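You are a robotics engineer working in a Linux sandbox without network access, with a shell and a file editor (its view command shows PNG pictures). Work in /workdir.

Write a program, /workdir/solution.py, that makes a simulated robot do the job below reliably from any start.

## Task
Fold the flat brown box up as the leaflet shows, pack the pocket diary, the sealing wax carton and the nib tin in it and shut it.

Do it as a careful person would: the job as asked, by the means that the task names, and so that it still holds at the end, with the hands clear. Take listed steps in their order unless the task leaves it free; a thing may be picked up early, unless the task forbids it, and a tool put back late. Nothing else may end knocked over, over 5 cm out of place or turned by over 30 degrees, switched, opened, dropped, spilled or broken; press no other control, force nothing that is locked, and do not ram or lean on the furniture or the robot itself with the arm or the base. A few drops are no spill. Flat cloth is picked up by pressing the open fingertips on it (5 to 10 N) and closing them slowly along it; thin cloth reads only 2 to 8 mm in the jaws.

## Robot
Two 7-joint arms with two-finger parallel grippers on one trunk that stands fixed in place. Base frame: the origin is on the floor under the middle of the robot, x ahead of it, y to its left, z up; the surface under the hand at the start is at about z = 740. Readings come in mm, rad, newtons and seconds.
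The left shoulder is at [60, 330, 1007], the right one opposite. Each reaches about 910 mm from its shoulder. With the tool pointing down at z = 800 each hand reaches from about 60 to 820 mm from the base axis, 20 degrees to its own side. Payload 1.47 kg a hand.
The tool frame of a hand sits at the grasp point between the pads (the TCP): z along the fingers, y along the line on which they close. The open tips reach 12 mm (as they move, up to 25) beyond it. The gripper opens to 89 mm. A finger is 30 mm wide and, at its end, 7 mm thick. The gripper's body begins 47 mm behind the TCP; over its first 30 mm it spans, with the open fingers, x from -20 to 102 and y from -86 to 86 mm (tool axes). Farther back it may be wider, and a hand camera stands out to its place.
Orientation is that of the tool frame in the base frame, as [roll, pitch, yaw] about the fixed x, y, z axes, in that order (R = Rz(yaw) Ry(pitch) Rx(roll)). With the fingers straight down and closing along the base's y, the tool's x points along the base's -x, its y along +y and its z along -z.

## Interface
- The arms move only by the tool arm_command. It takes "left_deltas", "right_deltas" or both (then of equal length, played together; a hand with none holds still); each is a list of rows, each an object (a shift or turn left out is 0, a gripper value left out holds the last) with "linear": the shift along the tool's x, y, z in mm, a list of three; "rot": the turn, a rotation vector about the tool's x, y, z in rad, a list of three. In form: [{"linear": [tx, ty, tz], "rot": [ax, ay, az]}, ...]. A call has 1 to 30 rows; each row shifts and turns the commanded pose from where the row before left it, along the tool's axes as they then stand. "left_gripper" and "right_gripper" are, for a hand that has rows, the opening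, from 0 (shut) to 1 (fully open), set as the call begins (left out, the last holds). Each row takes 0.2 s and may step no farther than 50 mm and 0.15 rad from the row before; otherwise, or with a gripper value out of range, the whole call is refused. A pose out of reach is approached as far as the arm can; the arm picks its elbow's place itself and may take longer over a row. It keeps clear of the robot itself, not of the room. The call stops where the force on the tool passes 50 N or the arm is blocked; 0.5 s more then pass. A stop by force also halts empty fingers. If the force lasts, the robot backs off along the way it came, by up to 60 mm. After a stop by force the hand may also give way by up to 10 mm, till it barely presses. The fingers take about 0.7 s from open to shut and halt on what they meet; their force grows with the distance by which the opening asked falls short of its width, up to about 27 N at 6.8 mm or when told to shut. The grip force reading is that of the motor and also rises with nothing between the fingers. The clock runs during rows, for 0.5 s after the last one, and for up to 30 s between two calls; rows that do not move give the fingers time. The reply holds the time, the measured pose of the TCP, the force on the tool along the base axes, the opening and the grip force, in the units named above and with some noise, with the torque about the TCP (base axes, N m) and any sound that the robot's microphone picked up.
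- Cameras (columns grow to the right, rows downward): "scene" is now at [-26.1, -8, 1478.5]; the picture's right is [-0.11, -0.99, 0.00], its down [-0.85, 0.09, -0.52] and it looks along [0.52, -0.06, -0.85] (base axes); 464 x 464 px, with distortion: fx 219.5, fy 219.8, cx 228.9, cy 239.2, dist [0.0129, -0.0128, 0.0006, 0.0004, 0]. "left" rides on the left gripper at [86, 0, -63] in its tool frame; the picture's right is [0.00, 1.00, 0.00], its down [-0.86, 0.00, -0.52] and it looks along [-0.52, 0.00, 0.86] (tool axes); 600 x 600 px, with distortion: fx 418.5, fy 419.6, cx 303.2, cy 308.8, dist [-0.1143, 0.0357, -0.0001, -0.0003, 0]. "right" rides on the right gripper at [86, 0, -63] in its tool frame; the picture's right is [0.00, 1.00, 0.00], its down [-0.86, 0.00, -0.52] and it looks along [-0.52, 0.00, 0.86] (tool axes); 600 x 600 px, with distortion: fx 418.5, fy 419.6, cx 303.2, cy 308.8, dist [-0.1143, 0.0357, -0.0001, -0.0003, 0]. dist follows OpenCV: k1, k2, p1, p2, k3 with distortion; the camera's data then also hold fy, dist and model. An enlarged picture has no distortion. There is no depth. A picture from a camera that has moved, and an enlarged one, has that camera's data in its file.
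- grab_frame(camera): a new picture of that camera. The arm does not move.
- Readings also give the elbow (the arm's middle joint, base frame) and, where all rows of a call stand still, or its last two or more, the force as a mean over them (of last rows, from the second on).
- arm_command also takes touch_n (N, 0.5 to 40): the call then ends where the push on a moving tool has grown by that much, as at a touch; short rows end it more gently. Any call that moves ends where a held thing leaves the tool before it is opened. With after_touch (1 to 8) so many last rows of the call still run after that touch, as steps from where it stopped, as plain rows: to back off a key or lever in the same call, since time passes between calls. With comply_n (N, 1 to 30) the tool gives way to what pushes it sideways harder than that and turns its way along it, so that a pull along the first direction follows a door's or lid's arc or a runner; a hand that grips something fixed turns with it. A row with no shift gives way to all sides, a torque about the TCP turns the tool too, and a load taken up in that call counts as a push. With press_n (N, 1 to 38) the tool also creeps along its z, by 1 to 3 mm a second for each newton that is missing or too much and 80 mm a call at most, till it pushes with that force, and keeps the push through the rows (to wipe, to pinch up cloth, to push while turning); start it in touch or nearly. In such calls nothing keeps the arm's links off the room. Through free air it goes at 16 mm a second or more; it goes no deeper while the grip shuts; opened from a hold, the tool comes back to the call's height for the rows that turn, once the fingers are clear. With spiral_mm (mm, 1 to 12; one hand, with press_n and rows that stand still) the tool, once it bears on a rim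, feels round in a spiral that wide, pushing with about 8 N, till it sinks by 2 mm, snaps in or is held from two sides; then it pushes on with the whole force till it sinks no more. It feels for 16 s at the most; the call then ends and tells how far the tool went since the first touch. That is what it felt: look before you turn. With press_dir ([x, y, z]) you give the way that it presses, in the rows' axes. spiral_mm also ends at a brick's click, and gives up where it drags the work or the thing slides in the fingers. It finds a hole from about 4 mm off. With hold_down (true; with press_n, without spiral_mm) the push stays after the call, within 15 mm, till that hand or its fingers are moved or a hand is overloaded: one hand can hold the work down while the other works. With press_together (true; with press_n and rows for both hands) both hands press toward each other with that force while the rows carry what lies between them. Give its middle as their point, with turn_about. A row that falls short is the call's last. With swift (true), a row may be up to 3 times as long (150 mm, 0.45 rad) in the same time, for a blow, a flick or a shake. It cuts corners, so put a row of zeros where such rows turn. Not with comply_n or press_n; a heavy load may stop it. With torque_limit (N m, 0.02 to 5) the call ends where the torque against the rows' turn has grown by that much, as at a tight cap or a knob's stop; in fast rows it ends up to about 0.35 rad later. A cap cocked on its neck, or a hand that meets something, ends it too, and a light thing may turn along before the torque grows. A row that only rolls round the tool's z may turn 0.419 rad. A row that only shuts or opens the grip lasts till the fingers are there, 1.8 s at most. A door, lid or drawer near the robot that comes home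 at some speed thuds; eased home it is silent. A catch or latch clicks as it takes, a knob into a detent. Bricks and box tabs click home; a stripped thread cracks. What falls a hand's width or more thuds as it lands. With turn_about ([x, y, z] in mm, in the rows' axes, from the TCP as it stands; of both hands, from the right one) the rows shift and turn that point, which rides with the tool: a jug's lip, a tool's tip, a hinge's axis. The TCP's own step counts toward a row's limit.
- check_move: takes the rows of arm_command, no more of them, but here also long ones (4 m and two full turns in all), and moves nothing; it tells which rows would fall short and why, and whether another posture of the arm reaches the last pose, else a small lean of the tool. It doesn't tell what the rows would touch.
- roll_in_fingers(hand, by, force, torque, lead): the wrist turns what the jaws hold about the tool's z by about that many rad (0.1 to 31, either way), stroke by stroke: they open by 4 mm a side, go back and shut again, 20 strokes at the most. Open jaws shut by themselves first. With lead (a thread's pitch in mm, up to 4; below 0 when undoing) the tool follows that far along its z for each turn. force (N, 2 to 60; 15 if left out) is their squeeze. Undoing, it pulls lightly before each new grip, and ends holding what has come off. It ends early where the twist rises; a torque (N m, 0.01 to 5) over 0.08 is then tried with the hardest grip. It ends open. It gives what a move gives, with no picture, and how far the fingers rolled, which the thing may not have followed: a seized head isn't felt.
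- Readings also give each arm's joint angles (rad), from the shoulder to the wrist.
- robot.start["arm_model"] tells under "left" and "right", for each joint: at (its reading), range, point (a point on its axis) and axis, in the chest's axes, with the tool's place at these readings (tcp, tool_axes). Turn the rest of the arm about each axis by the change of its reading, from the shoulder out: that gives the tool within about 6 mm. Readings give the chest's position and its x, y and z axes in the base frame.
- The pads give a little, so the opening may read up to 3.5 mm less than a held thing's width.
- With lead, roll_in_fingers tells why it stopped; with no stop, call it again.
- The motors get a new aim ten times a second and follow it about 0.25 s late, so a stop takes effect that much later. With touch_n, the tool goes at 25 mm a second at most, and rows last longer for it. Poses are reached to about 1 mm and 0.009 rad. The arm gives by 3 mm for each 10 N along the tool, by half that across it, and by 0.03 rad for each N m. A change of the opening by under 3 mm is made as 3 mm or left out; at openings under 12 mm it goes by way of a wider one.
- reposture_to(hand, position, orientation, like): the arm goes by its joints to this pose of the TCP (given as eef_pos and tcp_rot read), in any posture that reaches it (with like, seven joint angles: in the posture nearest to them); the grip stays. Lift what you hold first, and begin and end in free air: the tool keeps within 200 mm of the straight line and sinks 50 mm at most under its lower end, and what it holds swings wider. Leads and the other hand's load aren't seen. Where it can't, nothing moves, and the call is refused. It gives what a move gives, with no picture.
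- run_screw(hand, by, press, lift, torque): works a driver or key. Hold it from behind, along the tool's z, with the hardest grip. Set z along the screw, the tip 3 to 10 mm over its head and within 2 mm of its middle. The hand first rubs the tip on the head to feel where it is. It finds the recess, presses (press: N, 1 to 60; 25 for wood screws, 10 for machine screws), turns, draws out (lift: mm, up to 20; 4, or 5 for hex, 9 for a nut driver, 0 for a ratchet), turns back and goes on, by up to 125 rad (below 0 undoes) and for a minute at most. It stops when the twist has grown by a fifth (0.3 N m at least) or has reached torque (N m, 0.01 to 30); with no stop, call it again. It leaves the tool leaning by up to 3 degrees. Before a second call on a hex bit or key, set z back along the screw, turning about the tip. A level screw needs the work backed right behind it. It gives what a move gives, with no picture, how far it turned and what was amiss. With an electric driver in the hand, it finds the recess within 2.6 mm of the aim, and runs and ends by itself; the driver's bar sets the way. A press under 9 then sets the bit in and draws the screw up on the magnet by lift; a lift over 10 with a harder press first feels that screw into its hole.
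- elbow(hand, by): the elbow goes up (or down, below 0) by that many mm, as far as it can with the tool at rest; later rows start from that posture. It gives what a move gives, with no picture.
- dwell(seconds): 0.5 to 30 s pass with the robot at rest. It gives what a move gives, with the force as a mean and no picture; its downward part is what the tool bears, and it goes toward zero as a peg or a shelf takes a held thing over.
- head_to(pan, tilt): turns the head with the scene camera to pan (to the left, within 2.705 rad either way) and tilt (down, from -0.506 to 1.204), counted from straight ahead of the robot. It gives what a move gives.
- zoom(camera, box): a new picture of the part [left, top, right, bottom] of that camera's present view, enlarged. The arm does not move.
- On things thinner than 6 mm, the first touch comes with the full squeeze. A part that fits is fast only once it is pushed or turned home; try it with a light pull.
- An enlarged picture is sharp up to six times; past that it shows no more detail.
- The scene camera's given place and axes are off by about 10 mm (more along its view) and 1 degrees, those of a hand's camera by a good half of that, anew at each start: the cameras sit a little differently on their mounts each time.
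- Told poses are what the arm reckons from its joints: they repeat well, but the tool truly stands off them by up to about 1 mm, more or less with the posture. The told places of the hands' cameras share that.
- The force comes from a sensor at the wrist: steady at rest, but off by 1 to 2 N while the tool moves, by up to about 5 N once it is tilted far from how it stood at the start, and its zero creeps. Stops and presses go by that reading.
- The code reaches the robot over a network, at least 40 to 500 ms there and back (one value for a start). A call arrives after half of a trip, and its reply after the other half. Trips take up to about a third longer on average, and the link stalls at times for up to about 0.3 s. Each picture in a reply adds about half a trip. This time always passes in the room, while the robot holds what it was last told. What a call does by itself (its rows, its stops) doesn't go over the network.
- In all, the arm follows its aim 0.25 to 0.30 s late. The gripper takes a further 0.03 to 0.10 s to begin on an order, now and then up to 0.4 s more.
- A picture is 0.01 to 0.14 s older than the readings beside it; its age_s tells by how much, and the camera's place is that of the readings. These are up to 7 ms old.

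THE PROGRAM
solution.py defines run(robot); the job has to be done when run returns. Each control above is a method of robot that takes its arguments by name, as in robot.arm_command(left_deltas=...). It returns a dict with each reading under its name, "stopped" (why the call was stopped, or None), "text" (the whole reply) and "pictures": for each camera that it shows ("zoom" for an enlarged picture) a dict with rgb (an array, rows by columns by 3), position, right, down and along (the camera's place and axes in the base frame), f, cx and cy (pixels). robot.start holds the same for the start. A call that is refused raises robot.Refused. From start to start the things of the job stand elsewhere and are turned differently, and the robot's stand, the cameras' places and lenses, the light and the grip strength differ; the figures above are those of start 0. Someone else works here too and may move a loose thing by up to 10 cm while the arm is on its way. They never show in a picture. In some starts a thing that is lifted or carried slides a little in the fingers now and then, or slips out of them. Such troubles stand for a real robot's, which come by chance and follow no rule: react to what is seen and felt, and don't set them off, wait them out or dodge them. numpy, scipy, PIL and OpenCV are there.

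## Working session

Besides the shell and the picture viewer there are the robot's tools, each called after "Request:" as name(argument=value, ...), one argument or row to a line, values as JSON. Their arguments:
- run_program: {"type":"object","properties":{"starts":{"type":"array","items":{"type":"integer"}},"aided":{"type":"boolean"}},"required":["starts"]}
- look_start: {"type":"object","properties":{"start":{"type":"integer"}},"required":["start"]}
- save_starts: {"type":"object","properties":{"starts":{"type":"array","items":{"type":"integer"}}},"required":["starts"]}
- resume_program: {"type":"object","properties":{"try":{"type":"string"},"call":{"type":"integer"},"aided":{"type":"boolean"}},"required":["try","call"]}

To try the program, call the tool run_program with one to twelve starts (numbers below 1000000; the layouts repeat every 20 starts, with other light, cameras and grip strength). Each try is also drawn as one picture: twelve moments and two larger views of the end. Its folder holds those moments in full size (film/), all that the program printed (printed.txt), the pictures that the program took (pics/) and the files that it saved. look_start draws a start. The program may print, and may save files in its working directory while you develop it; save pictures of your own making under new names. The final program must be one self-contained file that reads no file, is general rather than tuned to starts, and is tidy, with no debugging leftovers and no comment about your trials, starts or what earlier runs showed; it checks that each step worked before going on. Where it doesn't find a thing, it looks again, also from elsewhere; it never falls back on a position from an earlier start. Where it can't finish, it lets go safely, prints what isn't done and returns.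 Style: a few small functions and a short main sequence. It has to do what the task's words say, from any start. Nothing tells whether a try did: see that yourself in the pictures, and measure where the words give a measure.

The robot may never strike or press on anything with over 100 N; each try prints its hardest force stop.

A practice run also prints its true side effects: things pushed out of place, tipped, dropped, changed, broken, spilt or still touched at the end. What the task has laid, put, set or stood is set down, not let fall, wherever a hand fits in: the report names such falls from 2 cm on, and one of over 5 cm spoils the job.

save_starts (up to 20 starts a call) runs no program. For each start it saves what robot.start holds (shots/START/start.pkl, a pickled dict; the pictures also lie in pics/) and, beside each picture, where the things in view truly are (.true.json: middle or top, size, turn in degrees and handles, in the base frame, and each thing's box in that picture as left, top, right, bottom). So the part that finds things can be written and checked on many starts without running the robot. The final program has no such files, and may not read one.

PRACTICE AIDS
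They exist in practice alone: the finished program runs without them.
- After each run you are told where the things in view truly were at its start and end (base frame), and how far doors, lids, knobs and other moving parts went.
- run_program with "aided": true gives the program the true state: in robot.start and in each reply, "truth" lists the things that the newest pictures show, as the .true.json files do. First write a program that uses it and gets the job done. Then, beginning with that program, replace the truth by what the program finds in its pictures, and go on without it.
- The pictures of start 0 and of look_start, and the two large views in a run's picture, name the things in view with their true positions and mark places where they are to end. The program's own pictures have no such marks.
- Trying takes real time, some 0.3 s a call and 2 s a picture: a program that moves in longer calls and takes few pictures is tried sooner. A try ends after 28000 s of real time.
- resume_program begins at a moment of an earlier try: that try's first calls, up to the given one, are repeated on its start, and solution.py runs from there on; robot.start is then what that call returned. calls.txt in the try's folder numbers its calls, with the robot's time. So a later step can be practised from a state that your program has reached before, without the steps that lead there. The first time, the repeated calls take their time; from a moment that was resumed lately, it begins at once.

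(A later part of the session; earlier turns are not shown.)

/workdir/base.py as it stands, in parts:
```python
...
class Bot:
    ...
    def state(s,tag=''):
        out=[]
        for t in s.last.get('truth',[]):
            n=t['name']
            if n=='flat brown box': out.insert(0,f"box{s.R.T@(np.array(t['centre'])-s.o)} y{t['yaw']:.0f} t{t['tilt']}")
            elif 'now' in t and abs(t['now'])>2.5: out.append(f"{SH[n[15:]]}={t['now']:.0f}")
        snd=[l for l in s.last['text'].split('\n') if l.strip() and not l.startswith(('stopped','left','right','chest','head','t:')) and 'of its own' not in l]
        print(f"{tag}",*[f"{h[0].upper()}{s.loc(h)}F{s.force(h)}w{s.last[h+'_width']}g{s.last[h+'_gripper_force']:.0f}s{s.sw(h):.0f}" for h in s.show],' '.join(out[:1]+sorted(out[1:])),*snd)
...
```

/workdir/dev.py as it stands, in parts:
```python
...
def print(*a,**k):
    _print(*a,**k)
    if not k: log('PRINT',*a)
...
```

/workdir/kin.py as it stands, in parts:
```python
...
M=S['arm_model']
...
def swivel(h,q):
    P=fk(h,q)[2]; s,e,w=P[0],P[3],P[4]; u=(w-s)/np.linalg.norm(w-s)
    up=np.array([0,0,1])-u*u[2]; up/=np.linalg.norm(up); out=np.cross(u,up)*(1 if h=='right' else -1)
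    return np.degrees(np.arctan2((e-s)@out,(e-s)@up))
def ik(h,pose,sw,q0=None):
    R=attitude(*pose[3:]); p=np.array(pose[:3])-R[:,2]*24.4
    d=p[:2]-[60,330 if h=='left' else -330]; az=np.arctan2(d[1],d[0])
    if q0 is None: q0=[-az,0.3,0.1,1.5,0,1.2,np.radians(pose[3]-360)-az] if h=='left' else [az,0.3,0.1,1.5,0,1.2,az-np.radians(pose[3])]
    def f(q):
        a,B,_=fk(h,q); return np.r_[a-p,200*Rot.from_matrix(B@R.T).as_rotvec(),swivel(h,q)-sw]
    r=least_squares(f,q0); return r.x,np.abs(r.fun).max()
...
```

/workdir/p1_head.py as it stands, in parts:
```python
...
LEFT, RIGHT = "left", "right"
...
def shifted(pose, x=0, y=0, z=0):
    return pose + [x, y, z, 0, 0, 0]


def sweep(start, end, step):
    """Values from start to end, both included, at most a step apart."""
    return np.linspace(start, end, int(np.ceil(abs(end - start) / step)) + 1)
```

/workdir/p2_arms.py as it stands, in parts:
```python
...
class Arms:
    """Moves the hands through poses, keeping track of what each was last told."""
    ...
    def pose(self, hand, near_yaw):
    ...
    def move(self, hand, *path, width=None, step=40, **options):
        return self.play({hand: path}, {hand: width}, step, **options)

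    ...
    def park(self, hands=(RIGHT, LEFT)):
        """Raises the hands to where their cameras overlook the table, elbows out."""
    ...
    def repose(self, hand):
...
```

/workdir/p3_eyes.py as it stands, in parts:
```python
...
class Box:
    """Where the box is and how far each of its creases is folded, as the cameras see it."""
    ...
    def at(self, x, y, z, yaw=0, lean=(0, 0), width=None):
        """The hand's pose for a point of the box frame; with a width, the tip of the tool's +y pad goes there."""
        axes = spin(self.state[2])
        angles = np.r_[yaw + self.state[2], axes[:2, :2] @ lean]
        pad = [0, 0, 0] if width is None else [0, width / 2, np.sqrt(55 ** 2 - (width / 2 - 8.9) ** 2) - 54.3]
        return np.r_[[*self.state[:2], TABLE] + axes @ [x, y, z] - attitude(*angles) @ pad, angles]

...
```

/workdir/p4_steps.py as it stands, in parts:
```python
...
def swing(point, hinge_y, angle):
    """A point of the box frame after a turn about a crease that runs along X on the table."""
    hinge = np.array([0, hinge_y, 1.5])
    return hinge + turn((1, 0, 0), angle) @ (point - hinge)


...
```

```bash
cd /workdir && for r in runs/042_*; do echo == $r; grep -n "spot\|HOME" $r/log.txt | cut -c1-170 | head -20; done | head -120; ls *.py | head -80
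```

```text
== runs/042_start22
6:HOME [ 510. -150.    0.]
300:  spot c400 pocket diary [ -24.6   -7.9 1480.1] [644.9 122.8  64.2] err[0.9 3.8 0.2] z752
302:  spot c402 pocket diary [695.9 227.9 951.5] [640.4 115.9  63.9] err[-3.6 -3.1 -0.1] z752
304:  spot c404 pocket diary [692.3 220.6 952.4] [640.6 115.9  64.7] err[-3.4 -3.1  0.7] z752
307:  spot c407 pocket diary [676.9 194.2 835.7] [640.5 117.   63.4] err[-3.5 -2.  -0.6] z752
316:  spot c418 pocket diary [ -24.6   -7.8 1480.1] None 
317:  spot c421 pocket diary [ -24.6   -7.8 1480.1] [ 486.5 -204.8    3.4] err[-0.5 -0.8  0.4] z751
322:  spot c427 sealing wax carton [ -24.6   -7.9 1480.1] [573.5 155.   64. ] err[-2.5  3.  -0. ] z752
324:  spot c429 sealing wax carton [625.  259.8 952.2] [573.2 150.   64.1] err[-2.8 -2.   0.1] z752
327:  spot c432 sealing wax carton [612.1 228.1 835.6] [570.9 145.8  63.4] err[-5.1 -6.2 -0.6] z752
335:  spot c442 sealing wax carton [ -24.6   -7.7 1480.1] None 
336:  spot c445 sealing wax carton [ -24.6   -7.8 1480.1] [ 485.4 -106.3    3.9] err[-0.6 -0.3  0.9] z751
341:  spot c451 nib tin [ -24.5   -7.9 1480.1] [511.6 184.7  63.4] err[-2.4  2.7 -0.6] z752
343:  spot c453 nib tin [562.3 290.3 952.7] [511.6 179.5  64.1] err[-2.4 -2.5  0.1] z752
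346:  spot c456 nib tin [548.1 257.2 835.4] [510.6 178.2  63.4] err[-3.4 -3.8 -0.6] z752
354:  spot c466 nib tin [ -24.6   -7.8 1480.1] None 
355:  spot c469 nib tin [ -24.6   -7.8 1480.1] [ 552.1 -150.1    3.3] err[ 0.1 -0.1 -0.7] z751
== runs/042_start24
6:HOME [ 400. -150.    0.]
291:  spot c387 pocket diary [ -24.6   -7.8 1480.1] [426.6 165.4 158.2] err[-1.4  1.4  0.2] z752
293:  spot c389 pocket diary [535.5 123.7 953.8] [428.2 165.9 158.4] err[0.2 1.9 0.4] z752
296:  spot c392 pocket diary [509.2 135.7 836.8] [428.2 165.4 158.2] err[0.2 1.4 0.2] z752
305:  spot c403 pocket diary [ -24.5   -7.7 1480.2] None 
306:  spot c406 pocket diary [ -24.5   -7.8 1480.2] [ 384.5 -203.     0. ] err[-1.5  0.   1. ] z751
311:  spot c412 sealing wax carton [ -24.6   -7.8 1480.1] [456.2 236.2 158.2] err[0.2 2.2 0.2] z752
313:  spot c414 sealing wax carton [562.9 192.9 952.3] [456.4 235.6 158.5] err[0.4 1.6 0.5] z752
316:  spot c417 sealing wax carton [536.  203.5 835.5] [454.2 235.8 158.2] err[-1.8  1.8  0.2] z752
324:  spot c427 sealing wax carton [ -24.6   -7.7 1480.1] None 
325:  spot c430 sealing wax carton [ -24.5   -7.7 1480.1] [ 393.  -106.5  180. ] err[1.  0.5 1. ] z751
330:  spot c436 nib tin [ -24.5   -7.7 1480.2] [483.7 301.7 158.2] err[1.7 3.7 0.2] z752
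332:  spot c438 nib tin [592.2 258.5 953. ] [482.7 299.6 158.2] err[0.7 1.6 0.2] z752
335:  spot c441 nib tin [564.1 267.3 836. ] [480.4 299.  159.9] err[-1.6  1.   1.9] z752
343:  spot c452 nib tin [ -24.5   -7.7 1480.2] None 
344:  spot c455 nib tin [ -24.5   -7.7 1480.2] [ 450.5 -155.     0. ] err[ 0.5 -1.   1. ] z751
== runs/042_start28
6:HOME [ 400. -150.    0.]
291:  spot c387 pocket diary [ -24.5   -7.6 1480.1] [440.8 228.5  74.4] err[1.8 4.5 0.4] z752
293:  spot c389 pocket diary [409.5 118.1 953.8] [440.2 224.5  74.1] err[1.2 0.5 0.1] z752
296:  spot c392 pocket diary [417.  143.6 836.7] [440.5 225.7  74.4] err[1.5 1.7 0.4] z752
304:  spot c403 pocket diary [ -24.5   -7.6 1480.1] None 
305:  spot c406 pocket diary [ -24.5   -7.6 1480.1] [ 378.8 -205.2    1.5] err[-1.2  0.8  0.5] z751
310:  spot c412 sealing wax carton [ -24.5   -7.7 1480.1] [365.4 247.8  74.1] err[-1.6  2.8  0.1] z752
312:  spot c414 sealing wax carton [334.4 138.  952.8] [368.4 246.5  74.1] err[1.4 1.5 0.1] z752
315:  spot c417 sealing wax carton [346.4 165.5 836. ] [368.3 250.5  74.6] err[1.3 5.5 0.6] z752
324:  spot c428 sealing wax carton [ -24.5   -7.7 1480.1] None 
325:  spot c431 sealing wax carton [ -24.5   -7.7 1480.1] [ 384.5 -107.1    1.9] err[-0.5 -0.1  0.9] z751
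330:  spot c437 nib tin [ -24.6   -7.6 1480.1] [299.1 266.8  73.8] err[-1.9  3.8 -0.2] z752
332:  spot c439 nib tin [267.4 156.1 952.1] [302.2 265.2  74.1] err[1.2 2.2 0.1] z752
335:  spot c442 nib tin [278.  183.2 835. ] [302.8 267.7  74.7] err[1.8 4.7 0.7] z752
344:  spot c454 nib tin [ -24.5   -7.6 1480.1] None 
345:  spot c457 nib tin [ -24.5   -7.6 1480.1] [ 444.4 -155.4    1.6] err[-0.6 -0.4 -0.4] z751
== runs/042_start29
6:HOME [ 400. -150.    0.]
290:  spot c386 pocket diary [ -24.4   -7.9 1480.2] [350.2 161.2 150.9] err[-0.8  1.2 -1.1] z752
292:  spot c388 pocket diary [452.5 106.6 952. ] [350.7 161.9 151.6] err[-0.3  1.9 -0.4] z752
295:  spot c391 pocket diary [427.  122.5 835.9] [349.8 158.1 151.8] err[-1.2 -1.9 -0.2] z752
304:  spot c402 pocket diary [ -24.5   -7.8 1480.2] None 
305:  spot c405 pocket diary [ -24.5   -7.7 1480.2] [ 379. -207.  180.] err[-4. -1. -1.] z751
310:  spot c411 sealing wax carton [ -24.5   -7.8 1480.2] [388.1 228.5 151.7] err[ 1.1  2.5 -0.3] z752
312:  spot c413 sealing wax carton [490.5 174.1 952.8] [386.9 227.7 151.9] err[-0.1  1.7 -0.1] z752
315:  spot c416 sealing wax carton [463.5 188.2 835.3] [385.  228.6 152.1] err[-2.   2.6  0.1] z752
323:  spot c426 sealing wax carton [ -24.4   -7.8 1480.2] None 
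324:  spot c429 sealing wax carton [ -24.5   -7.8 1480.2] [ 383.5 -108.     0. ] err[-0.5  0.  -1. ] z751
329:  spot c435 nib tin [ -24.5   -7.7 1480.2] [422.3 289.9 151.7] err[ 2.3  2.9 -0.3] z752
331:  spot c437 nib tin [524.4 235.5 953. ] [420.2 288.5 151.9] err[ 0.2  1.5 -0.1] z752
334:  spot c440 nib tin [496.3 248.  836.1] [418.9 289.5 151.4] err[-1.1  2.5 -0.6] z752
342:  spot c451 nib tin [ -24.5   -7.7 1480.2] None 
343:  spot c454 nib tin [ -24.5   -7.7 1480.2] [ 446.5 -157.   180. ] err[-0.5 -1.  -1. ] z751
== runs/042_start31
6:HOME [ 400. -150.    0.]
292:  spot c388 pocket diary [ -24.6   -7.9 1480.1] [432.  186.5  37.6] err[ 4.   2.5 -0.4] z752
294:  spot c390 pocket diary [523.5 257.9 953.9] [427.6 183.8  38.2] err[-0.4 -0.2  0.2] z752
297:  spot c393 pocket diary [494.4 237.8 836.8] [428.6 184.   37.9] err[ 0.6 -0.  -0.1] z752
306:  spot c405 pocket diary [ -24.6   -7.9 1480.1] None 
307:  spot c408 pocket diary [ -24.6   -7.9 1480.1] [ 390.4 -208.6    3.2] err[-2.6 -2.6 -0.8] z751
312:  spot c414 sealing wax carton [ -24.6   -7.9 1480.1] [382.9 244.1  38.2] err[0.9 1.1 0.2] z752
314:  spot c416 sealing wax carton [474.3 316.4 953.4] [382.  243.6  38. ] err[-0.   0.6  0. ] z752
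317:  spot c419 sealing wax carton [450.7 297.6 836.4] None 
325:  spot c429 sealing wax carton [ -24.5   -7.9 1480.1] None 
326:  spot c432 sealing wax carton [ -24.6   -7.9 1480.1] [ 388.  -108.8    3.4] err[ 2.  -0.8  0.4] z751
331:  spot c438 nib tin [ -24.6   -7.9 1480.1] [340.7 299.   38.7] err[1.7 2.  0.7] z752
333:  spot c440 nib tin [432.2 371.9 952.6] [339.8 297.9  37.8] err[ 0.8  0.9 -0.2] z752
336:  spot c443 nib tin [407.8 351.5 836.7] [338.  295.5  37.9] err[-1.  -1.5 -0.1] z752
345:  spot c455 nib tin [ -24.6   -7.9 1480.1] None 
346:  spot c458 nib tin [ -24.6   -7.9 1480.1] [ 452.4 -153.     3.4] err[ 1.4 -2.   0.4] z751
== runs/042_start32
6:HOME [ 465. -150.    0.]
== runs/042_start35
6:HOME [ 415. -175.    0.]
291:  spot c387 pocket diary [ -23.6   -7.7 1478.8] [492.4 248.7 163.5] err[0.4 4.7 0.5] z752
293:  spot c389 pocket diary [604.  215.6 952.6] [493.3 246.7 162.9] err[ 1.3  2.7 -0.1] z752
296:  spot c392 pocket diary [576.5 222.  836.2] [492.6 246.9 163.3] err[0.6 2.9 0.3] z752
305:  spot c404 pocket diary [ -23.6   -7.7 1478.8] None 
306:  spot c407 pocket diary [ -23.6   -7.7 1478.8] [ 389.4 -225.8    2.3] err[-1.6  2.2  0.3] z751
311:  spot c413 sealing wax carton [ -23.6   -7.7 1478.8] [468.  175.1 163.8] err[-3.   3.1  0.8] z752
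313:  spot c415 sealing wax carton [578.9 142.9 953.4] [469.  175.8 163.3] err[-2.   3.8  0.3] z752
316:  spot c418 sealing wax carton [551.7 151.6 835.9] None 
324:  spot c428 sealing wax carton [ -23.6   -7.7 1478.8] None 
325:  spot c431 sealing wax carton [ -23.6   -7.7 1478.8] [ 392.4 -127.3    2.3] err[-1.6  1.7  0.3] z751
330:  spot c437 nib tin [ -23.6   -7.7 1478.8] [448.8 108.8 163.3] err[-2.2  2.8  0.3] z752
332:  spot c439 nib tin [560.4  75.4 952.1] [449.3 109.5 163.3] err[-1.7  3.5  0.3] z752
335:  spot c442 nib tin [532.8  84.9 835.3] [447.7 110.1 163.1] err[-3.3  4.1  0.1] z752
344:  spot c453 nib tin [ -23.6   -7.7 1478.8] None 
345:  spot c456 nib tin [ -23.6   -7.7 1478.8] [ 454.7 -172.9    1.7] err[-1.3  1.1 -0.3] z751
== runs/042_start36
6:HOME [ 400. -150.    0.]
300:  spot c400 pocket diary [ -24.6   -7.7 1480. ] [372.8 328.6  38.8] err[ 1.8  7.6 -0.2] z752
302:  spot c402 pocket diary [463.7 401.8 953.1] [370.5 322.6  38.4] err[-0.5  1.6 -0.6] z752
304:  spot c404 pocket diary [461.9 394.1 953.4] [370.6 322.8  38.7] err[-0.4  1.8 -0.3] z752
307:  spot c407 pocket diary [439.4 376.4 836.4] [369.1 321.3  38.7] err[-1.9  0.3 -0.3] z752
316:  spot c419 pocket diary [ -24.6   -7.7 1480. ] None 
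317:  spot c422 pocket diary [ -24.7   -7.7 1480. ] [ 367.5 -207.5  178.7] err[-0.5  0.5  0.7] z751
322:  spot c428 sealing wax carton [ -24.7   -7.7 1480. ] [417.7 267.4  38.3] err[-0.3  4.4 -0.7] z752
324:  spot c430 sealing wax carton [510.6 339.5 951.5] [415.6 262.8  38.7] err[-2.4 -0.2 -0.3] z752
327:  spot c433 sealing wax carton [485.3 316.9 833.6] None 
335:  spot c444 sealing wax carton [ -24.6   -7.7 1480. ] None 
336:  spot c447 sealing wax carton [ -24.7   -7.7 1480. ] [ 376.6 -110.1  178.2] err[-0.4  0.9  0.2] z751
341:  spot c453 nib tin [ -24.7   -7.7 1480. ] [462.4 212.8  38.7] err[ 1.4  3.8 -0.3] z752
343:  spot c455 nib tin [553.7 285.5 953.3] [459.3 208.7  38.7] err[-1.7 -0.3 -0.3] z752
base.py
body.py
dev.py
ed.py
exp.py
free.py
free2.py
kin.py
mock.py
mont.py
p1_head.py
p2_arms.py
p3_eyes.py
p4_steps.py
p5_main.py
show_truth.py
showlook.py
solution.py
steps.py
t1.py
t2.py
vl.py
vt.py
vt1.py
vt2.py
vt3.py
vt4.py
vt5.py
vt6.py
vt7.py
vt8.py
```

```bash
cd /workdir && cat kin.py | head -80; cat ed.py; cat vl.py; cat mock.py
```

```text
import pickle,numpy as np
from scipy.spatial.transform import Rotation as Rot
from scipy.optimize import least_squares
from base import attitude
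np.set_printoptions(precision=2,suppress=True,linewidth=200)
S=pickle.load(open('/workdir/shots/0/start.pkl','rb'))
M=S['arm_model']
def fk(h,q):
    m=M[h]; R=np.eye(3); t=np.array([0,0,1007.]); P=[]
    for a,p,d in zip(m['axis'],m['point'],np.array(q)-m['at']):
        p=np.array(p); P.append(R@p+t); Q=Rot.from_rotvec(np.array(a)/np.linalg.norm(a)*d).as_matrix()
        t=t+R@(p-Q@p); R=R@Q
    return R@m['tcp']+t,R@np.array(m['tool_axes']).T,np.array(P)
def swivel(h,q):
    P=fk(h,q)[2]; s,e,w=P[0],P[3],P[4]; u=(w-s)/np.linalg.norm(w-s)
    up=np.array([0,0,1])-u*u[2]; up/=np.linalg.norm(up); out=np.cross(u,up)*(1 if h=='right' else -1)
    return np.degrees(np.arctan2((e-s)@out,(e-s)@up))
def ik(h,pose,sw,q0=None):
    R=attitude(*pose[3:]); p=np.array(pose[:3])-R[:,2]*24.4
    d=p[:2]-[60,330 if h=='left' else -330]; az=np.arctan2(d[1],d[0])
    if q0 is None: q0=[-az,0.3,0.1,1.5,0,1.2,np.radians(pose[3]-360)-az] if h=='left' else [az,0.3,0.1,1.5,0,1.2,az-np.radians(pose[3])]
    def f(q):
        a,B,_=fk(h,q); return np.r_[a-p,200*Rot.from_matrix(B@R.T).as_rotvec(),swivel(h,q)-sw]
    r=least_squares(f,q0); return r.x,np.abs(r.fun).max()
if __name__=='__main__':
    for h in M: print(h,swivel(h,M[h]['at']),fk(h,M[h]['at'])[1].round(2).tolist())
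    print(swivel('right',[0.935,0.476,-0.757,2.178,0.525,0.763,-1.634]),fk('right',[0.935,0.476,-0.757,2.178,0.525,0.763,-1.634])[2][[3,4,6]])
    print(swivel('left',[1.676,0.592,-0.459,1.869,0.286,0.721,-0.621]),fk('left',[1.676,0.592,-0.459,1.869,0.286,0.721,-0.621])[2][[3,4,6]])
    for sw in (0,20,40,60):
        for h,p in (('right',[450,-330,950,90,0,0]),('right',[510,-240,745,90,0,0]),('left',[400,100,950,270,0,0]),('left',[300,-190,745,270,0,0])):
            q,e=ik(h,p,sw); print(sw,h,p[:3],q,round(e,1),fk(h,q)[2][3].round())
def sub(f,*pairs):
    s=open(f).read()
    for a,b,*n in pairs:
        assert s.count(a)==(n[0] if n else 1),(f,a,s.count(a)); s=s.replace(a,b)
    open(f,'w').write(s)
from vt1 import *
def load(run,n):
    f=glob.glob(f'runs/{run}/pics/{n+1:03d}_*.json'); f=[x for x in f if 'true' not in x][0]; d=json.load(open(f)); d['rgb']=np.array(Image.open(f[:-4]+'png').convert('RGB')); return d
def states(run): return [json.loads(l) for l in open(f'runs/{run}/states.txt')]
def boxat(run,step):
    s=[x for x in states(run) if x['step']==step][0]; b=Box(None); b.state=np.array(s['state']); b.home=np.array(s['home'])
    for k,(m,t) in s['cams'].items(): b.cameras[k].mount=np.array(m); b.cameras[k].table=np.float32(t)
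    return b
import pickle,json,glob,numpy as np,os,sys
from scipy.spatial.transform import Rotation as Rot
class Mock:
    class Refused(Exception): pass
    def __init__(s):
        s.start=pickle.load(open('/workdir/shots/0/start.pkl','rb'))
        T=json.load(open(glob.glob('/workdir/shots/0/pics/*scene.true.json')[0])); s.T=T if isinstance(T,list) else T['things']
        s.start['truth']=s.T; s.r=dict(s.start); s.n=0
    def rep(s,why=None): s.r['stopped']=why; s.r['text']=''; s.n+=1; return dict(s.r)
    def arm_command(s,**k):
        why=None; L=set()
        for h in('left','right'):
            rows=k.get(h+'_deltas')
            if not rows: assert h+'_gripper' not in k; continue
            assert 1<=len(rows)<=30; L.add(len(rows)); json.dumps(k)
            p=np.array(s.r[h+'_eef_pos'],float); R=Rot.from_euler('xyz',s.r[h+'_tcp_rot']).as_matrix()
            for r in rows[:len(rows)//2] if 'touch_n' in k else rows:
                assert np.linalg.norm(r['linear'])<=50 and np.linalg.norm(r['rot'])<=0.15,r
                p=p+R@r['linear']; R=R@Rot.from_rotvec(r['rot']).as_matrix()
            s.r[h+'_eef_pos']=p.tolist(); s.r[h+'_tcp_rot']=Rot.from_matrix(R).as_euler('xyz').tolist()
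            if h+'_gripper' in k:
                assert 0<=k[h+'_gripper']<=1
                f=sys._getframe(); names=[]
                while f: names.append(f.f_code.co_name); f=f.f_back
                s.r[h+'_width']=max(k[h+'_gripper']*88.8,3 if 'grasp' in names and 'pack' not in names else 9 if 'roll_front' in names and h=='left' else WID() if 'pack' in names and 'park' not in names else 0)
        assert len(L)==1; s.r['t']+=0.2*L.pop()+0.6
        return s.rep('changed by as much' if k.get('touch_n',6)!=6 else None)
    def reposture_to(s,hand,position,orientation,like): s.r[hand+'_eef_pos']=position; s.r[hand+'_tcp_rot']=orientation; s.r[hand+'_joint angles']=like; return s.rep()
    def dwell(s,seconds): s.r['t']+=seconds; return s.rep()
    def head_to(s,pan,tilt): return s.rep()
    def grab_frame(s,camera): return dict(pictures={camera:WIDE if camera=='scene' else LOOK()['pics'][camera]},truth=list(LOOK()['truth'].values()))
    def zoom(s,camera,box): return dict(pictures={'zoom':LOOK()['pics']['scene']},truth=list(LOOK()['truth'].values()))
R='/workdir/runs/040_start0/'
WIDE=pickle.load(open(R+'scene.pkl','rb'))['pic']; L=[pickle.load(open(f,'rb')) for f in sorted(glob.glob(R+'look*.pkl'))]; L={l['tag'].split(':')[0]+(':in' if l['tag'].endswith(':in') else ''):l for l in L}
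def frames():
    f=sys._getframe(); o={}
    while f: o[f.f_code.co_name]=f; f=f.f_back
    return o
def WID(): return frames()['pack'].f_locals['width']
def LOOK():
    F=frames()
    if 'carry_out' not in F: return L['start']
    i=F['carry_out'].f_locals['i']-1
    if i<0: return L['start' if 'slide_blank' in F else 'slide']
    name=F['carry_out'].f_locals['step'].__name__
    if name in F and 'look' in F: return L[f'{i}:in']
    if name in F and not ('search' in F and 'close_in' not in F): i-=1
    return L[str(i) if i>=0 else 'slide']
if __name__=='__main__':
    sys.path.insert(0,'/workdir'); os.makedirs('/tmp/mock',exist_ok=True); os.chdir('/tmp/mock'); os.system('rm -f log.txt states.txt')
    import solution; m=Mock(); solution.run(m); print(m.n,'calls',m.r['t'])
```

```bash
cd /workdir && cat > /tmp/k1.py <<'E'
import sys; sys.path.insert(0,'/workdir')
from kin import *
print('ranges',M['left']['range'])
q0=np.array([-0.426, 0.559, 1.292, 1.477, -0.538, 1.503, 0.86])
sw0=swivel('left',q0); print('swivel',sw0)
for bx,by in ((400,-150),(472,-147),(510,-150),(415,-175),(400,-120)):
  for lean in (48,42,36):
    for sw in (sw0,sw0+15,sw0-15):
        q=q0.copy(); out=[]
        for t in np.linspace(0,1,12)[1:]:
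            p=(1-t)*np.array([540,60,1020,360,0,0])+t*np.array([bx-91.5,by,740+134,270,0,lean])
            q,e=ik('left',p,sw,q)
        a=q.copy()
        for z in (94,60,24): q,e=ik('left',[bx-91.5,by,740+z,270,0,lean],sw,q)
        print(bx,by,lean,round(sw),a,q,round(e,1))
E
python3 /tmp/k1.py
```

```text
ranges [[-3.05433, 3.05433], [-2.02458, 2.05949], [-3.05433, 3.05433], [-0.05236, 3.15905], [-3.05433, 3.05433], [-1.65806, 3.10669], [-3.05433, 3.05433]]
swivel 36.38153564681161
400 -150 48 36 [-0.4   0.69  1.19  2.35 -1.5  -0.07  0.46] [-0.01  0.78  1.    2.1  -3.57  0.02  2.63] 0.0
400 -150 48 51 [-0.5   0.93  1.33  2.35 -1.63  0.16  0.47] [-0.27  1.08  1.05  2.16 -2.38  0.11  1.08] 0.0
400 -150 48 21 [-0.28  0.37  1.4   2.35  1.59  0.07 -2.16] [ 0.24  0.54  0.79  2.21  2.23  0.2  -2.94] 0.0
400 -150 42 36 [-0.44  0.66  1.31  2.4  -1.04  0.07  0.09] [-0.08  0.85  0.89  2.12 -2.23 -0.01  1.13] 0.0
400 -150 42 51 [-0.5   0.91  1.41  2.35 -1.39  0.3   0.3 ] [-0.28  1.05  1.08  2.22 -1.98  0.2   0.71] 0.0
400 -150 42 21 [-0.33  0.37  1.44  2.44  0.83  0.02 -1.42] [ 0.3   0.54  0.79  2.17  2.07  0.06 -2.73] 0.0
400 -150 36 36 [-0.44  0.64  1.38  2.37 -0.89  0.23 -0.  ] [-0.11  0.82  0.93  2.22 -1.63  0.09  0.57] 0.0
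400 -150 36 51 [-0.48  0.9   1.46  2.32 -1.24  0.44  0.22] [-0.27  1.03  1.12  2.24 -1.71  0.31  0.51] 0.0
400 -150 36 21 [-0.36  0.38  1.38  2.44  0.04  0.11 -0.7 ] [ 0.34  0.52  0.82  2.22  1.57 -0.04 -2.17] 0.0
472 -147 48 36 [-0.41  0.65  1.33  2.38  0.3  -0.02 -1.21] [-0.02  0.78  1.    2.08  1.8   0.01 -2.74] 0.0
472 -147 48 51 [-0.5   0.95  1.28  2.27 -1.16  0.15 -0.05] [-0.31  1.13  0.98  2.09 -1.8   0.03  0.4 ] 0.0
472 -147 48 21 [-0.2   0.4   1.16  2.26  1.22  0.18 -1.92] [ 0.22  0.59  0.71  2.12  1.8   0.23 -2.59] 0.0
472 -147 42 36 [-0.42  0.67  1.26  2.32 -0.45  0.12 -0.53] [-0.14  0.89  0.84  2.16 -1.27 -0.06  0.07] 0.0
472 -147 42 51 [-0.49  0.93  1.34  2.24 -1.09  0.3  -0.07] [-0.31  1.09  1.04  2.13 -1.56  0.16  0.22] 0.0
472 -147 42 21 [-0.21  0.4   1.17  2.29  0.72  0.16 -1.44] [ 0.25  0.58  0.73  2.13  1.52  0.12 -2.27] 0.0
472 -147 36 36 [-0.39  0.66  1.28  2.24 -0.58  0.27 -0.37] [-0.13  0.84  0.9   2.17 -1.06  0.08 -0.06] 0.0
472 -147 36 51 [-0.46  0.91  1.39  2.19 -1.03  0.45 -0.07] [-0.29  1.06  1.09  2.13 -1.41  0.3   0.13] 0.0
472 -147 36 21 [-0.21  0.41  1.14  2.27  0.23  0.22 -0.98] [ 0.26  0.57  0.74  2.19  0.97  0.05 -1.71] 0.0
510 -150 48 36 [-0.36  0.67  1.24  2.26  0.31  0.07 -1.26] [-0.02  0.8   0.97  2.06  1.39  0.04 -2.37] 0.0
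510 -150 48 51 [-0.47  0.96  1.26  2.19 -0.91  0.17 -0.31] [-0.3   1.14  0.97  2.06 -1.38  0.03 -0.03] 0.0
510 -150 48 21 [-0.11  0.44  1.01  2.17  1.08  0.24 -1.83] [ 0.22  0.63  0.66  2.05  1.59  0.25 -2.42] 0.0
510 -150 42 36 [-0.36  0.69  1.2   2.21 -0.26  0.17 -0.73] [-0.08  0.82  0.93  2.2   0.18 -0.06 -1.22] 0.0
510 -150 42 51 [-0.45  0.94  1.3   2.15 -0.93  0.32 -0.25] [-0.29  1.11  1.02  2.06 -1.3   0.17 -0.06] 0.0
510 -150 42 21 [-0.12  0.44  1.02  2.18  0.66  0.23 -1.43] [ 0.25  0.62  0.67  2.06  1.28  0.16 -2.09] 0.0
510 -150 36 36 [-0.33  0.68  1.2   2.14 -0.46  0.32 -0.52] [-0.11  0.86  0.89  2.11 -0.74  0.11 -0.39] 0.0
510 -150 36 51 [-0.42  0.93  1.34  2.09 -0.93  0.47 -0.21] [-0.27  1.08  1.07  2.04 -1.23  0.31 -0.06] 0.0
510 -150 36 21 [-0.11  0.44  1.    2.15  0.26  0.29 -1.05] [ 0.24  0.62  0.68  2.11  0.76  0.11 -1.57] 0.0
415 -175 48 36 [-0.3   0.71  1.13  2.29 -1.29 -0.06  0.28] [ 0.08  0.81  0.96  1.99 -3.68 -0.02  2.77] 0.0
415 -175 48 51 [-0.41  0.95  1.29  2.26 -1.56  0.17  0.41] [-0.2   1.11  1.02  2.08 -2.24  0.1   0.95] 0.0
415 -175 48 21 [-0.08  0.39  1.21  2.26  1.48  0.07 -2.06] [ 0.33  0.58  0.72  2.11  2.14  0.18 -2.84] 0.0
415 -175 42 36 [-0.32  0.68  1.23  2.31 -0.96  0.09  0.02] [-0.02  0.89  0.85  2.07 -1.97 -0.01  0.88] 0.0
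415 -175 42 51 [-0.4   0.93  1.36  2.26 -1.35  0.31  0.26] [-0.2   1.08  1.06  2.13 -1.87  0.2   0.62] 0.0
415 -175 42 21 [-0.13  0.39  1.23  2.35  0.73  0.04 -1.33] [ 0.39  0.58  0.73  2.09  1.91  0.05 -2.55] 0.0
415 -175 36 36 [-0.31  0.66  1.29  2.27 -0.84  0.25 -0.04] [-0.03  0.85  0.9   2.15 -1.47  0.1   0.43] 0.0
415 -175 36 51 [-0.37  0.91  1.4   2.22 -1.21  0.45  0.19] [-0.19  1.05  1.1   2.14 -1.63  0.32  0.44] 0.0
415 -175 36 21 [-0.15  0.4   1.19  2.33  0.03  0.13 -0.69] [ 0.41  0.56  0.75  2.18  1.26 -0.04 -1.87] 0.0
400 -120 48 36 [-0.55  0.67  1.25  2.46 -1.37 -0.09  0.3 ] [-0.13  0.75  1.06  2.2  -3.69  0.04  2.73] 0.0
400 -120 48 51 [-0.63  0.92  1.37  2.44 -1.59  0.14  0.39] [-0.37  1.06  1.06  2.23 -2.43  0.09  1.08] 0.0
400 -120 48 21 [-0.53  0.36  1.6   2.44  1.57  0.1  -2.17] [ 0.11  0.5   0.86  2.3   2.2   0.23 -2.95] 0.0
400 -120 42 36 [-0.6   0.65  1.39  2.5  -0.96  0.06 -0.03] [-0.17  0.83  0.93  2.18 -2.38 -0.03  1.25] 0.0
400 -120 42 51 [-0.63  0.9   1.45  2.44 -1.36  0.28  0.24] [-0.38  1.04  1.09  2.29 -2.01  0.19  0.69] 0.0
400 -120 42 21 [-0.57  0.37  1.64  2.51  0.9   0.04 -1.51] [ 0.17  0.5   0.87  2.26  2.08  0.09 -2.77] 0.0
400 -120 36 36 [-0.6   0.63  1.47  2.46 -0.85  0.22 -0.07] [-0.21  0.8   0.96  2.3  -1.69  0.07  0.58] 0.0
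400 -120 36 51 [-0.61  0.89  1.52  2.41 -1.22  0.43  0.17] [-0.38  1.01  1.14  2.32 -1.74  0.3   0.49] 0.0
400 -120 36 21 [-0.6   0.37  1.58  2.52  0.14  0.11 -0.82] [ 0.22  0.49  0.89  2.28  1.69 -0.02 -2.32] 0.0
```

```bash
cd /workdir && cat > /tmp/x1.py <<'E'

np.set_printoptions(precision=2,suppress=True,linewidth=200)
def run(robot):
    arms, box = Arms(robot), Box(robot)
    for hand in (RIGHT, LEFT): arms.repose(hand)
    arms.park()
    arms.move(RIGHT, np.array([400.,-520,1000,0,0,0]))
    f=open('log.txt','w')
    for home in ((400,-150,0),(472,-147,5),(520,-150,-4),(415,-185,4)):
        for y,lean in ((0,48),(0,42),(10,38),(15,34)):
            box.state[:3]=home
            g=lambda t: box.at(*swing((-91.5,y,24),-96.5,t),270,(0,lean-t))
            s=f'{home} {y} {lean}:'
            def note(tag,goal):
                e=arms.pose(LEFT,270)-goal; q=arms.last['left_joint angles']
                return f' {tag} e{np.linalg.norm(e[:3]):.1f}/{abs(e[3:]).max():.1f} q{np.array(q[4:])}'
            try:
                arms.move(LEFT,shifted(g(0),z=110),shifted(g(0),z=70),g(0),width=40); s+=note('dn',g(0))
                arms.move(LEFT,*[g(a) for a in sweep(0,60,4)]); s+=note('up',g(60))
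                arms.move(LEFT,*[g(a) for a in sweep(60,0,4)]); s+=note('bk',g(0))
                arms.park([LEFT])
            except Trouble as t:
                s+=' TROUBLE '+str(t); arms.repose(LEFT)
            print(s,file=f,flush=True)
E
cat p1_head.py p2_arms.py p3_eyes.py p4_steps.py p5_main.py /tmp/x1.py > solution.py; python3 -c "import solution"
```

```text
(no output)
```

Request:
run_program(
  starts=[0],
)

```text
start 0: the program ran to its end; ended at 278 s after 73 calls; force stops 0; side effects: none; picture: runs/043_start0/film.png
truly, at the start (base frame, mm): flat brown box middle [409.0, -195.0, 741.0], turned 173.0 degrees; pocket diary middle [463.0, 251.0, 752.0], turned -21.0 degrees; flat brown box inside top [409.0, -197.0, 743.0], turned 173.0 degrees; sealing wax carton middle [436.0, 181.0, 752.0], turned -21.0 degrees; nib tin middle [411.0, 117.0, 752.0], turned -21.0 degrees; order tray middle [437.0, 184.0, 745.0], turned -21.0 degrees; green cloth middle [673.0, 250.0, 761.0], its own corners [[708.0, 166.0, 763.0], [581.0, 206.0, 743.0], [641.0, 226.0, 783.0], [766.0, 237.0, 741.0]], 30% lying open; flat brown box left side middle [522.0, -210.0, 741.0], turned to 0.0 degrees (shut 90.0, open 0.0); flat brown box front wall middle [424.0, -78.0, 741.0], turned to -0.0 degrees (shut 90.0, open 0.0); flat brown box right side middle [297.0, -181.0, 741.0], turned to 0.0 degrees (shut 90.0, open 0.0); flat brown box back wall middle [394.0, -313.0, 741.0], turned to -0.0 degrees (shut 90.0, open 0.0); flat brown box wall top middle [428.0, -53.0, 741.0], turned to 0.0 degrees (shut 90.0, open 0.0); flat brown box left front ear middle [537.0, -90.0, 741.0], turned to -0.0 degrees (shut 90.0, open 0.0); flat brown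 box inner wall middle [431.0, -29.0, 741.0], turned to 0.0 degrees (shut 90.0, open 0.0); flat brown box left back ear middle [506.0, -326.0, 741.0], turned to 0.0 degrees (shut 90.0, open 0.0); flat brown box right front ear middle [313.0, -62.0, 741.0], turned to -0.0 degrees (shut 90.0, open 0.0)
truly, at the end (base frame, mm): flat brown box middle [409.0, -195.0, 741.0], turned 173.0 degrees; pocket diary middle [463.0, 251.0, 752.0], turned -21.0 degrees; flat brown box inside top [409.0, -197.0, 743.0], turned 173.0 degrees; sealing wax carton middle [436.0, 181.0, 752.0], turned -21.0 degrees; nib tin middle [411.0, 117.0, 752.0], turned -21.0 degrees; flat brown box lid flap middle [366.0, -532.0, 741.0], turned to 0.0 degrees (shut 90.0, open 0.0); flat brown box lid middle [380.0, -425.0, 741.0], turned to 0.0 degrees (shut 90.0, open 0.0); flat brown box left lid wing middle [482.0, -441.0, 741.0], turned to 0.0 degrees (shut 90.0, open 0.0); flat brown box right lid wing middle [277.0, -414.0, 741.0], turned to 0.0 degrees (shut 90.0, open 0.0); flat brown box inner wall middle [431.0, -29.0, 741.0], turned to 0.0 degrees (shut 90.0, open 0.0); flat brown box left front ear middle [537.0, -90.0, 741.0], turned to -0.0 degrees (shut 90.0, open 0.0); order tray middle [437.0, 184.0, 745.0], turned -21.0 degrees; flat brown box wall top middle [428.0, -53.0, 741.0], turned to 0.0 degrees (shut 90.0, open 0.0); flat brown box back wall middle [394.0, -313.0, 741.0], turned to -0.0 degrees (shut 90.0, open 0.0); flat brown box front wall middle [424.0, -78.0, 741.0], turned to -0.0 degrees (shut 90.0, open 0.0); flat brown box left back ear middle [506.0, -326.0, 741.0], turned to 0.0 degrees (shut 90.0, open 0.0)
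truly, parts that move: flat brown box left side turns from 90 (shut) to 0 (open) degrees: 0 at the start, 0 to 0 on the way, 0 at the end; flat brown box front wall turns from 90 (shut) to 0 (open) degrees: -0 at the start, -0 to -0 on the way, -0 at the end; flat brown box right side turns from 90 (shut) to 0 (open) degrees: 0 at the start, 0 to 0 on the way, 0 at the end; flat brown box back wall turns from 90 (shut) to 0 (open) degrees: -0 at the start, -0 to -0 on the way, -0 at the end; flat brown box wall top turns from 90 (shut) to 0 (open) degrees: 0 at the start, 0 to 0 on the way, 0 at the end; flat brown box left front ear turns from 90 (shut) to 0 (open) degrees: -0 at the start, -0 to -0 on the way, -0 at the end; flat brown box inner wall turns from 90 (shut) to 0 (open) degrees: 0 at the start, 0 to 0 on the way, 0 at the end; flat brown box left back ear turns from 90 (shut) to 0 (open) degrees: 0 at the start, 0 to 0 on the way, 0 at the end
```

```bash
cd /workdir && cat runs/043_start0/log.txt
```

```text
(400, -150, 0) 0 48: dn e0.9/0.3 q[-0.82 -0.55 -0.13] up e0.8/0.3 q[-0.68  1.49 -0.06] bk e1.4/0.2 q[-0.9  -0.6  -0.01]
(400, -150, 0) 0 42: dn e0.6/0.3 q[-2.04  0.12  0.82] up e2.6/0.2 q[-0.76  1.68 -0.07] bk e1.4/0.4 q[-1.09 -0.52  0.26]
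(400, -150, 0) 10 38: dn e0.9/0.1 q[-1.8   0.07  0.68] up e1.4/0.3 q[-0.77  1.83 -0.12] bk e1.5/0.2 q[-0.9  -0.26 -0.  ]
(400, -150, 0) 15 34: dn e0.6/0.2 q[-1.56  0.15  0.48] up e0.3/0.5 q[-0.82  2.   -0.2 ] bk e0.6/0.4 q[-1.52  0.08  0.48]
(472, -147, 5) 0 48: dn e3.0/0.4 q[-0.94 -0.47 -0.02] up e2.4/0.1 q[-0.74  1.61 -0.16] bk e1.1/0.3 q[-1.06 -0.53  0.15]
(472, -147, 5) 0 42: dn e1.6/0.4 q[-1.75  0.03  0.61] up e2.8/1.8 q[-0.8   1.82 -0.23] bk e1.5/1.6 q[-1.89  0.06  0.69]
(472, -147, 5) 10 38: dn e1.8/0.2 q[-1.49  0.05  0.4 ] up e7.9/3.4 q[-0.81  1.87 -0.25] TROUBLE an arm does not get where it should
(472, -147, 5) 15 34: dn e0.8/0.1 q[-1.45  0.25  0.32] up e14.0/6.6 q[-0.86  1.87 -0.21] TROUBLE an arm does not get where it should
(520, -150, -4) 0 48: dn e0.6/0.3 q[-1.26  0.23 -0.33] up e0.4/0.2 q[-0.92  1.68 -0.34] bk e1.0/0.1 q[-1.25  0.2  -0.31]
(520, -150, -4) 0 42: dn e0.7/0.4 q[-1.21  0.3  -0.29] up e3.0/1.7 q[-0.92  1.8  -0.43] bk e2.7/1.4 q[-1.22  0.27 -0.29]
(520, -150, -4) 10 38: dn e0.7/0.2 q[-1.19  0.37 -0.27] up e7.3/4.0 q[-0.93  1.87 -0.46] TROUBLE an arm does not get where it should
(520, -150, -4) 15 34: dn e0.8/0.2 q[-1.22  0.48 -0.22] up e13.9/6.4 q[-0.95  1.87 -0.43] TROUBLE an arm does not get where it should
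(415, -185, 4) 0 48: dn e0.9/0.1 q[-0.78 -0.58  0.04] up e0.6/0.2 q[-0.68  1.64 -0.12] bk e1.1/0.2 q[-0.86 -0.64  0.2 ]
(415, -185, 4) 0 42: dn e1.2/0.3 q[-2.05  0.12  0.99] up e4.8/2.5 q[-0.77  1.81 -0.17] TROUBLE an arm does not get where it should
(415, -185, 4) 10 38: dn e0.3/0.2 q[-1.79  0.1   0.8 ] up e10.7/5.6 q[-0.78  1.79 -0.13] TROUBLE an arm does not get where it should
(415, -185, 4) 15 34: dn e0.6/0.2 q[-1.53  0.19  0.56] up e15.5/7.3 q[-0.82  1.89 -0.17] TROUBLE an arm does not get where it should
```

```bash
cd /workdir && grep -n -A4 "^def side_grip" runs/041_start21/solution.py runs/040_start0/solution.py; diff <(sed -n '/^def hover/,/^# =====/p' runs/041_start21/solution.py) <(sed -n '/^def hover/,/^# =====/p' runs/042_start6/solution.py); grep -h "crease_back.*ERR" runs/041*/log.txt runs/040*/log.txt
```

```text
runs/041_start21/solution.py:568:def side_grip(box, hand, hinge_y=0, tilt=0):
runs/041_start21/solution.py-569-    """Where a hand holds its side wall, with the box tilted about a crease."""
runs/041_start21/solution.py-570-    point, lean = ((-91.5, -15, 24), 40) if hand == LEFT else ((91.5, -35, 22), -25)
runs/041_start21/solution.py-571-    return box.at(*swing(point, hinge_y, tilt), ACROSS[hand], (0, lean - tilt))
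runs/041_start21/solution.py-572-
--
runs/040_start0/solution.py:270:def side_grip(box, hand, hinge_y=0, tilt=0):
runs/040_start0/solution.py-271-    """Where a hand holds its side wall, with the box tilted about a crease."""
runs/040_start0/solution.py-272-    point, lean = ((-91.5, -15, 24), 40) if hand == LEFT else ((91.5, -35, 22), -25)
runs/040_start0/solution.py-273-    return box.at(*swing(point, hinge_y, tilt), ACROSS[hand], (0, lean - tilt))
runs/040_start0/solution.py-274-
8a9,13
> def hold_down(arms, box, hand, pose, newtons):
>     arms.pin(hand, pose, newtons)
>     box.check_unmoved()
> 
> 
37c42
<     arms.pin(holder, pin, 20)
---
>     hold_down(arms, box, holder, pin, 20)
61c66
<     arms.pin(holder, pin, 22)
---
>     hold_down(arms, box, holder, pin, 22)
76c81
<     arms.pin(holder, pin, 14)
---
>     hold_down(arms, box, holder, pin, 14)
88c93
<     point, lean = ((-91.5, -15, 24), 40) if hand == LEFT else ((91.5, -35, 22), -25)
---
>     point, lean = ((-91.5, 0, 24), 48) if hand == LEFT else ((91.5, -35, 22), -25)
94a100
>     box.check_unmoved()
115c121
<     arms.pin(LEFT, pin, 20)
---
>     hold_down(arms, box, LEFT, pin, 20)
138,139c144,145
<     hover(arms, box, left=(shifted(ramp(14), y=12), 0))
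<     arms.move(LEFT, shifted(ramp(14), y=12), step=12)
---
>     hover(arms, box, left=(shifted(ramp(14), y=6), 0))
>     arms.move(LEFT, shifted(ramp(14), y=6), step=12)
167c173
<     arms.pin(RIGHT, pin, 20)
---
>     hold_down(arms, box, RIGHT, pin, 20)
263c269
<     arms.pin(LEFT, pin, 18)
---
>     hold_down(arms, box, LEFT, pin, 18)
322c328
<     return max(abs(box.local(place)) + reach) < 84
---
>     return max(abs(box.local(place)) + reach) < 82
327a334
>     arms.move(RIGHT, shifted(PARK[RIGHT], y=-160))
331a339,340
>     if (now := box.grab(LEFT).spot(name)) is not None and np.hypot(*(now[:2] - pick[:2])) > 15:
>         raise Trouble(f"the {name} has been moved")
340c349
<     arms.park()
---
>     arms.park([LEFT])
  crease_back:651 L[-89.9 -72.1  83.4]F[5.5 4.9 0.8]w3.2 ERR[ 1.4  3.2  0.1 -0.1 -0.1 -0.2]
  crease_back:654 R[   9.6 -124.5   23.2]F[-0.4 -0.4 -0.2]w0.0 ERR[-0.1 -0.2 -8.8 -0.1  0.1  0.2]
  crease_back:654 R[   7.8 -158.8  141.3]F[-0.5 -0.2 -0.2]w0.0 ERR[ 0.4  0.5 -9.7 -0.1  0.1  0.2]
  crease_back:654 R[  11.2 -126.    23.5]F[ 0.   0.2 -0.1]w0.0 ERR[-0.4 -0.7 -8.4 -0.4 -0.1  0. ]
  crease_back:654 R[  10.7 -160.5  143.1]F[-0.1  0.5 -0.6]w0.0 ERR[ 0.5 -0.2 -7.8 -0.5 -0.2  0.1]
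  crease_back:651 L[-91.6 -66.1  80. ]F[ 3.6  2.3 -3.2]w3.2 ERR[-0.9  9.1 -3.3 -0.2 -0.7  4.4]
  crease_back:653 L[-90.9 -27.   50.3]F[ 6.  -2.9 -6.9]w3.2 ERR[ 0.2  4.2 -4.9 -0.3 -0.5  4. ]
  crease_back:654 R[  11.5 -124.    23.6]F[0.3 0.2 0. ]w0.0 ERR[ 0.8 -0.8 -8.4  0.1  0.4  0.3]
  crease_back:654 R[   7.8 -157.3  142.8]F[-0.2  0.2  0.2]w0.0 ERR[ 0.   0.6 -8.1 -0.1  0.2  0.2]
  crease_back:655 L[-98.1 -15.4  25.2]F[-2.7 -0.9  9.7]w3.2 ERR[-6.6 -0.9  1.2 -0.5  0.6  5. ]
  crease_back:651 L[-91.2 -67.7  81.3]F[ 2.6  2.9 -1.6]w2.9 ERR[-0.1  7.6 -2.1 -0.   0.1  3.1]
  crease_back:653 L[-91.5 -27.8  51.2]F[ 1.1 -1.  -4.7]w3.1 ERR[-0.2  3.4 -4.   0.4 -0.3  2.9]
  crease_back:654 R[   9.5 -123.3   24.5]F[ 0.5 -0.3  0. ]w0.0 ERR[-0.1 -0.1 -7.9  0.2  0.2  0.2]
  crease_back:654 R[   8.4 -158.5  144. ]F[ 0.6 -0.4  0.4]w0.0 ERR[ 0.4 -0.3 -7.4  0.2  0.1  0.2]
  crease_back:655 L[-93.6 -14.9  24.3]F[-1.2 -0.9  7.1]w2.9 ERR[-2.1  0.   0.3  0.2  0.   3.3]
  crease_back:651 L[-91.1 -68.9  81. ]F[ 2.7  1.6 -5.2]w2.8 ERR[ 0.3  6.3 -2.3  0.2  0.1  2.4]
  crease_back:653 L[-92.  -28.9  51.4]F[ 3.8 -2.  -5.8]w3.2 ERR[-0.6  2.3 -3.8  0.1 -0.4  2.4]
  crease_back:654 R[  11.  -125.    21.6]F[-0.7 -0.3 -0.9]w0.0 ERR[  0.3  -0.1 -10.2  -0.1   0.1   0. ]
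  crease_back:654 R[  10.7 -159.   141.5]F[-0.9 -1.  -0.7]w0.0 ERR[ 0.5  0.9 -9.3 -0.1  0.1  0. ]
  crease_back:651 L[-92.4 -64.6  81.3]F[-0.9  2.7 -0.8]w2.8 ERR[-0.9 10.7 -2.  -0.3  0.2  6.2]
  crease_back:653 L[-92.8 -25.7  48.4]F[-1.   2.2  0.1]w3.2 ERR[-1.3  5.5 -6.8  0.2  0.   6.3]
  crease_back:654 R[  12.8 -123.6   23.7]F[ 0.   0.  -0.1]w0.0 ERR[ 0.   0.4 -8.2 -0.   0.1  0. ]
  crease_back:654 R[  13.5 -157.9  143.4]F[ 0.1 -0.5 -0.1]w0.0 ERR[ 0.5  1.1 -7.5 -0.1  0.1  0. ]
  crease_back:655 L[-94.7 -16.8  23.9]F[-1.1 -2.2 13. ]w3.2 ERR[-3.2 -1.8 -0.1 -0.3  0.3  6.9]
  crease_back:654 R[  12.2 -124.    24.8]F[ 0.2  0.2 -0.2]w0.0 ERR[-0.6 -0.5 -7.5 -0.1  0.   0.2]
  crease_back:654 R[  12.7 -158.8  143.6]F[0.4 0.3 0. ]w0.0 ERR[-0.6 -0.3 -7.7 -0.2 -0.1  0.2]
  crease_back:651 L[-91.7 -60.7  78.1]F[ 3.5  1.4 -4.4]w3.1 ERR[-0.4 14.6 -5.2  0.2 -0.2  8.1]
  crease_back:653 L[-91.2 -24.4  45.8]F[ 2.5 -2.7 -5.4]w3.1 ERR[ 0.2  6.8 -9.4 -0.  -0.3  8.3]
  crease_back:654 R[  10.8 -125.2   21.6]F[0.3 0.3 0.1]w0.0 ERR[ -0.1  -0.5 -10.6  -0.2   0.1   0. ]
  crease_back:654 R[  10.5 -160.1  140.6]F[0.3 0.2 0.1]w0.0 ERR[  0.1  -0.4 -10.6  -0.2   0.1   0. ]
  crease_back:655 L[-91.2 -16.2  24.5]F[ 0.8  0.2 15.4]w3.1 ERR[ 0.4 -1.2  0.5 -0.4 -0.3  9.8]
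  crease_back:344 L[-91.2 -71.6  83.5]F[1.7 5.5 1.1]w3.2 ERR[ 0.3  3.7  0.1  0.4  0.  -0.6]
  crease_back:347 R[  11.2 -124.7   24.1]F[-0.4 -0.1 -0.8]w0.0 ERR[-0.4 -0.3 -8.1  0.2  0.   0.3]
  crease_back:347 R[  11.6 -159.6  143.1]F[-0.4 -0.2 -0.7]w0.0 ERR[-0.5 -0.2 -8.   0.2  0.   0.5]
  crease_back:344 L[-89.2 -62.9  78.4]F[ 5.2  1.8 -4.5]w3.3 ERR[ 2.3 12.3 -5.   0.2  0.2  7.8]
  crease_back:346 L[-90.7 -27.7  47.1]F[ 2.9 -2.4 -4. ]w3.3 ERR[ 0.8  3.5 -8.1  0.2 -0.2  8. ]
  crease_back:347 R[  11.9 -124.9   23. ]F[0.7 0.9 0.1]w0.0 ERR[-0.1  0.6 -8.7 -0.2  0.3  0.2]
  crease_back:347 R[  12.4 -159.6  142.9]F[0.9 0.8 0.2]w0.0 ERR[ 0.4  0.9 -7.8 -0.2  0.2  0.2]
  crease_back:348 L[-93.  -18.4  23.7]F[-2.  -1.6 14.5]w3.3 ERR[-1.5 -3.4 -0.3 -0.1  0.2  9.1]
  crease_back:344 L[-90.4 -61.7  77.4]F[ 3.7  1.3 -2.9]w3.1 ERR[ 1.1 13.5 -6.   0.1 -0.3  8.9]
  crease_back:346 L[-90.7 -26.2  44. ]F[ 2.6 -0.5 -2. ]w2.8 ERR[  0.8   5.  -11.2   0.2  -0.6   9. ]
  crease_back:347 R[  11.8 -125.6   21.9]F[0.  0.3 0.5]w0.0 ERR[ -0.2   0.8 -10.2  -0.    0.2  -0.1]
  crease_back:347 R[  11.9 -161.   141. ]F[0.1 0.3 0.5]w0.0 ERR[ -0.1   0.4 -10.   -0.    0.2   0. ]
  crease_back:348 L[-90.8 -18.3  22.9]F[-0.2 -1.7 16.5]w3.1 ERR[ 0.7 -3.3 -1.1 -0.2 -0.7 10.2]
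```

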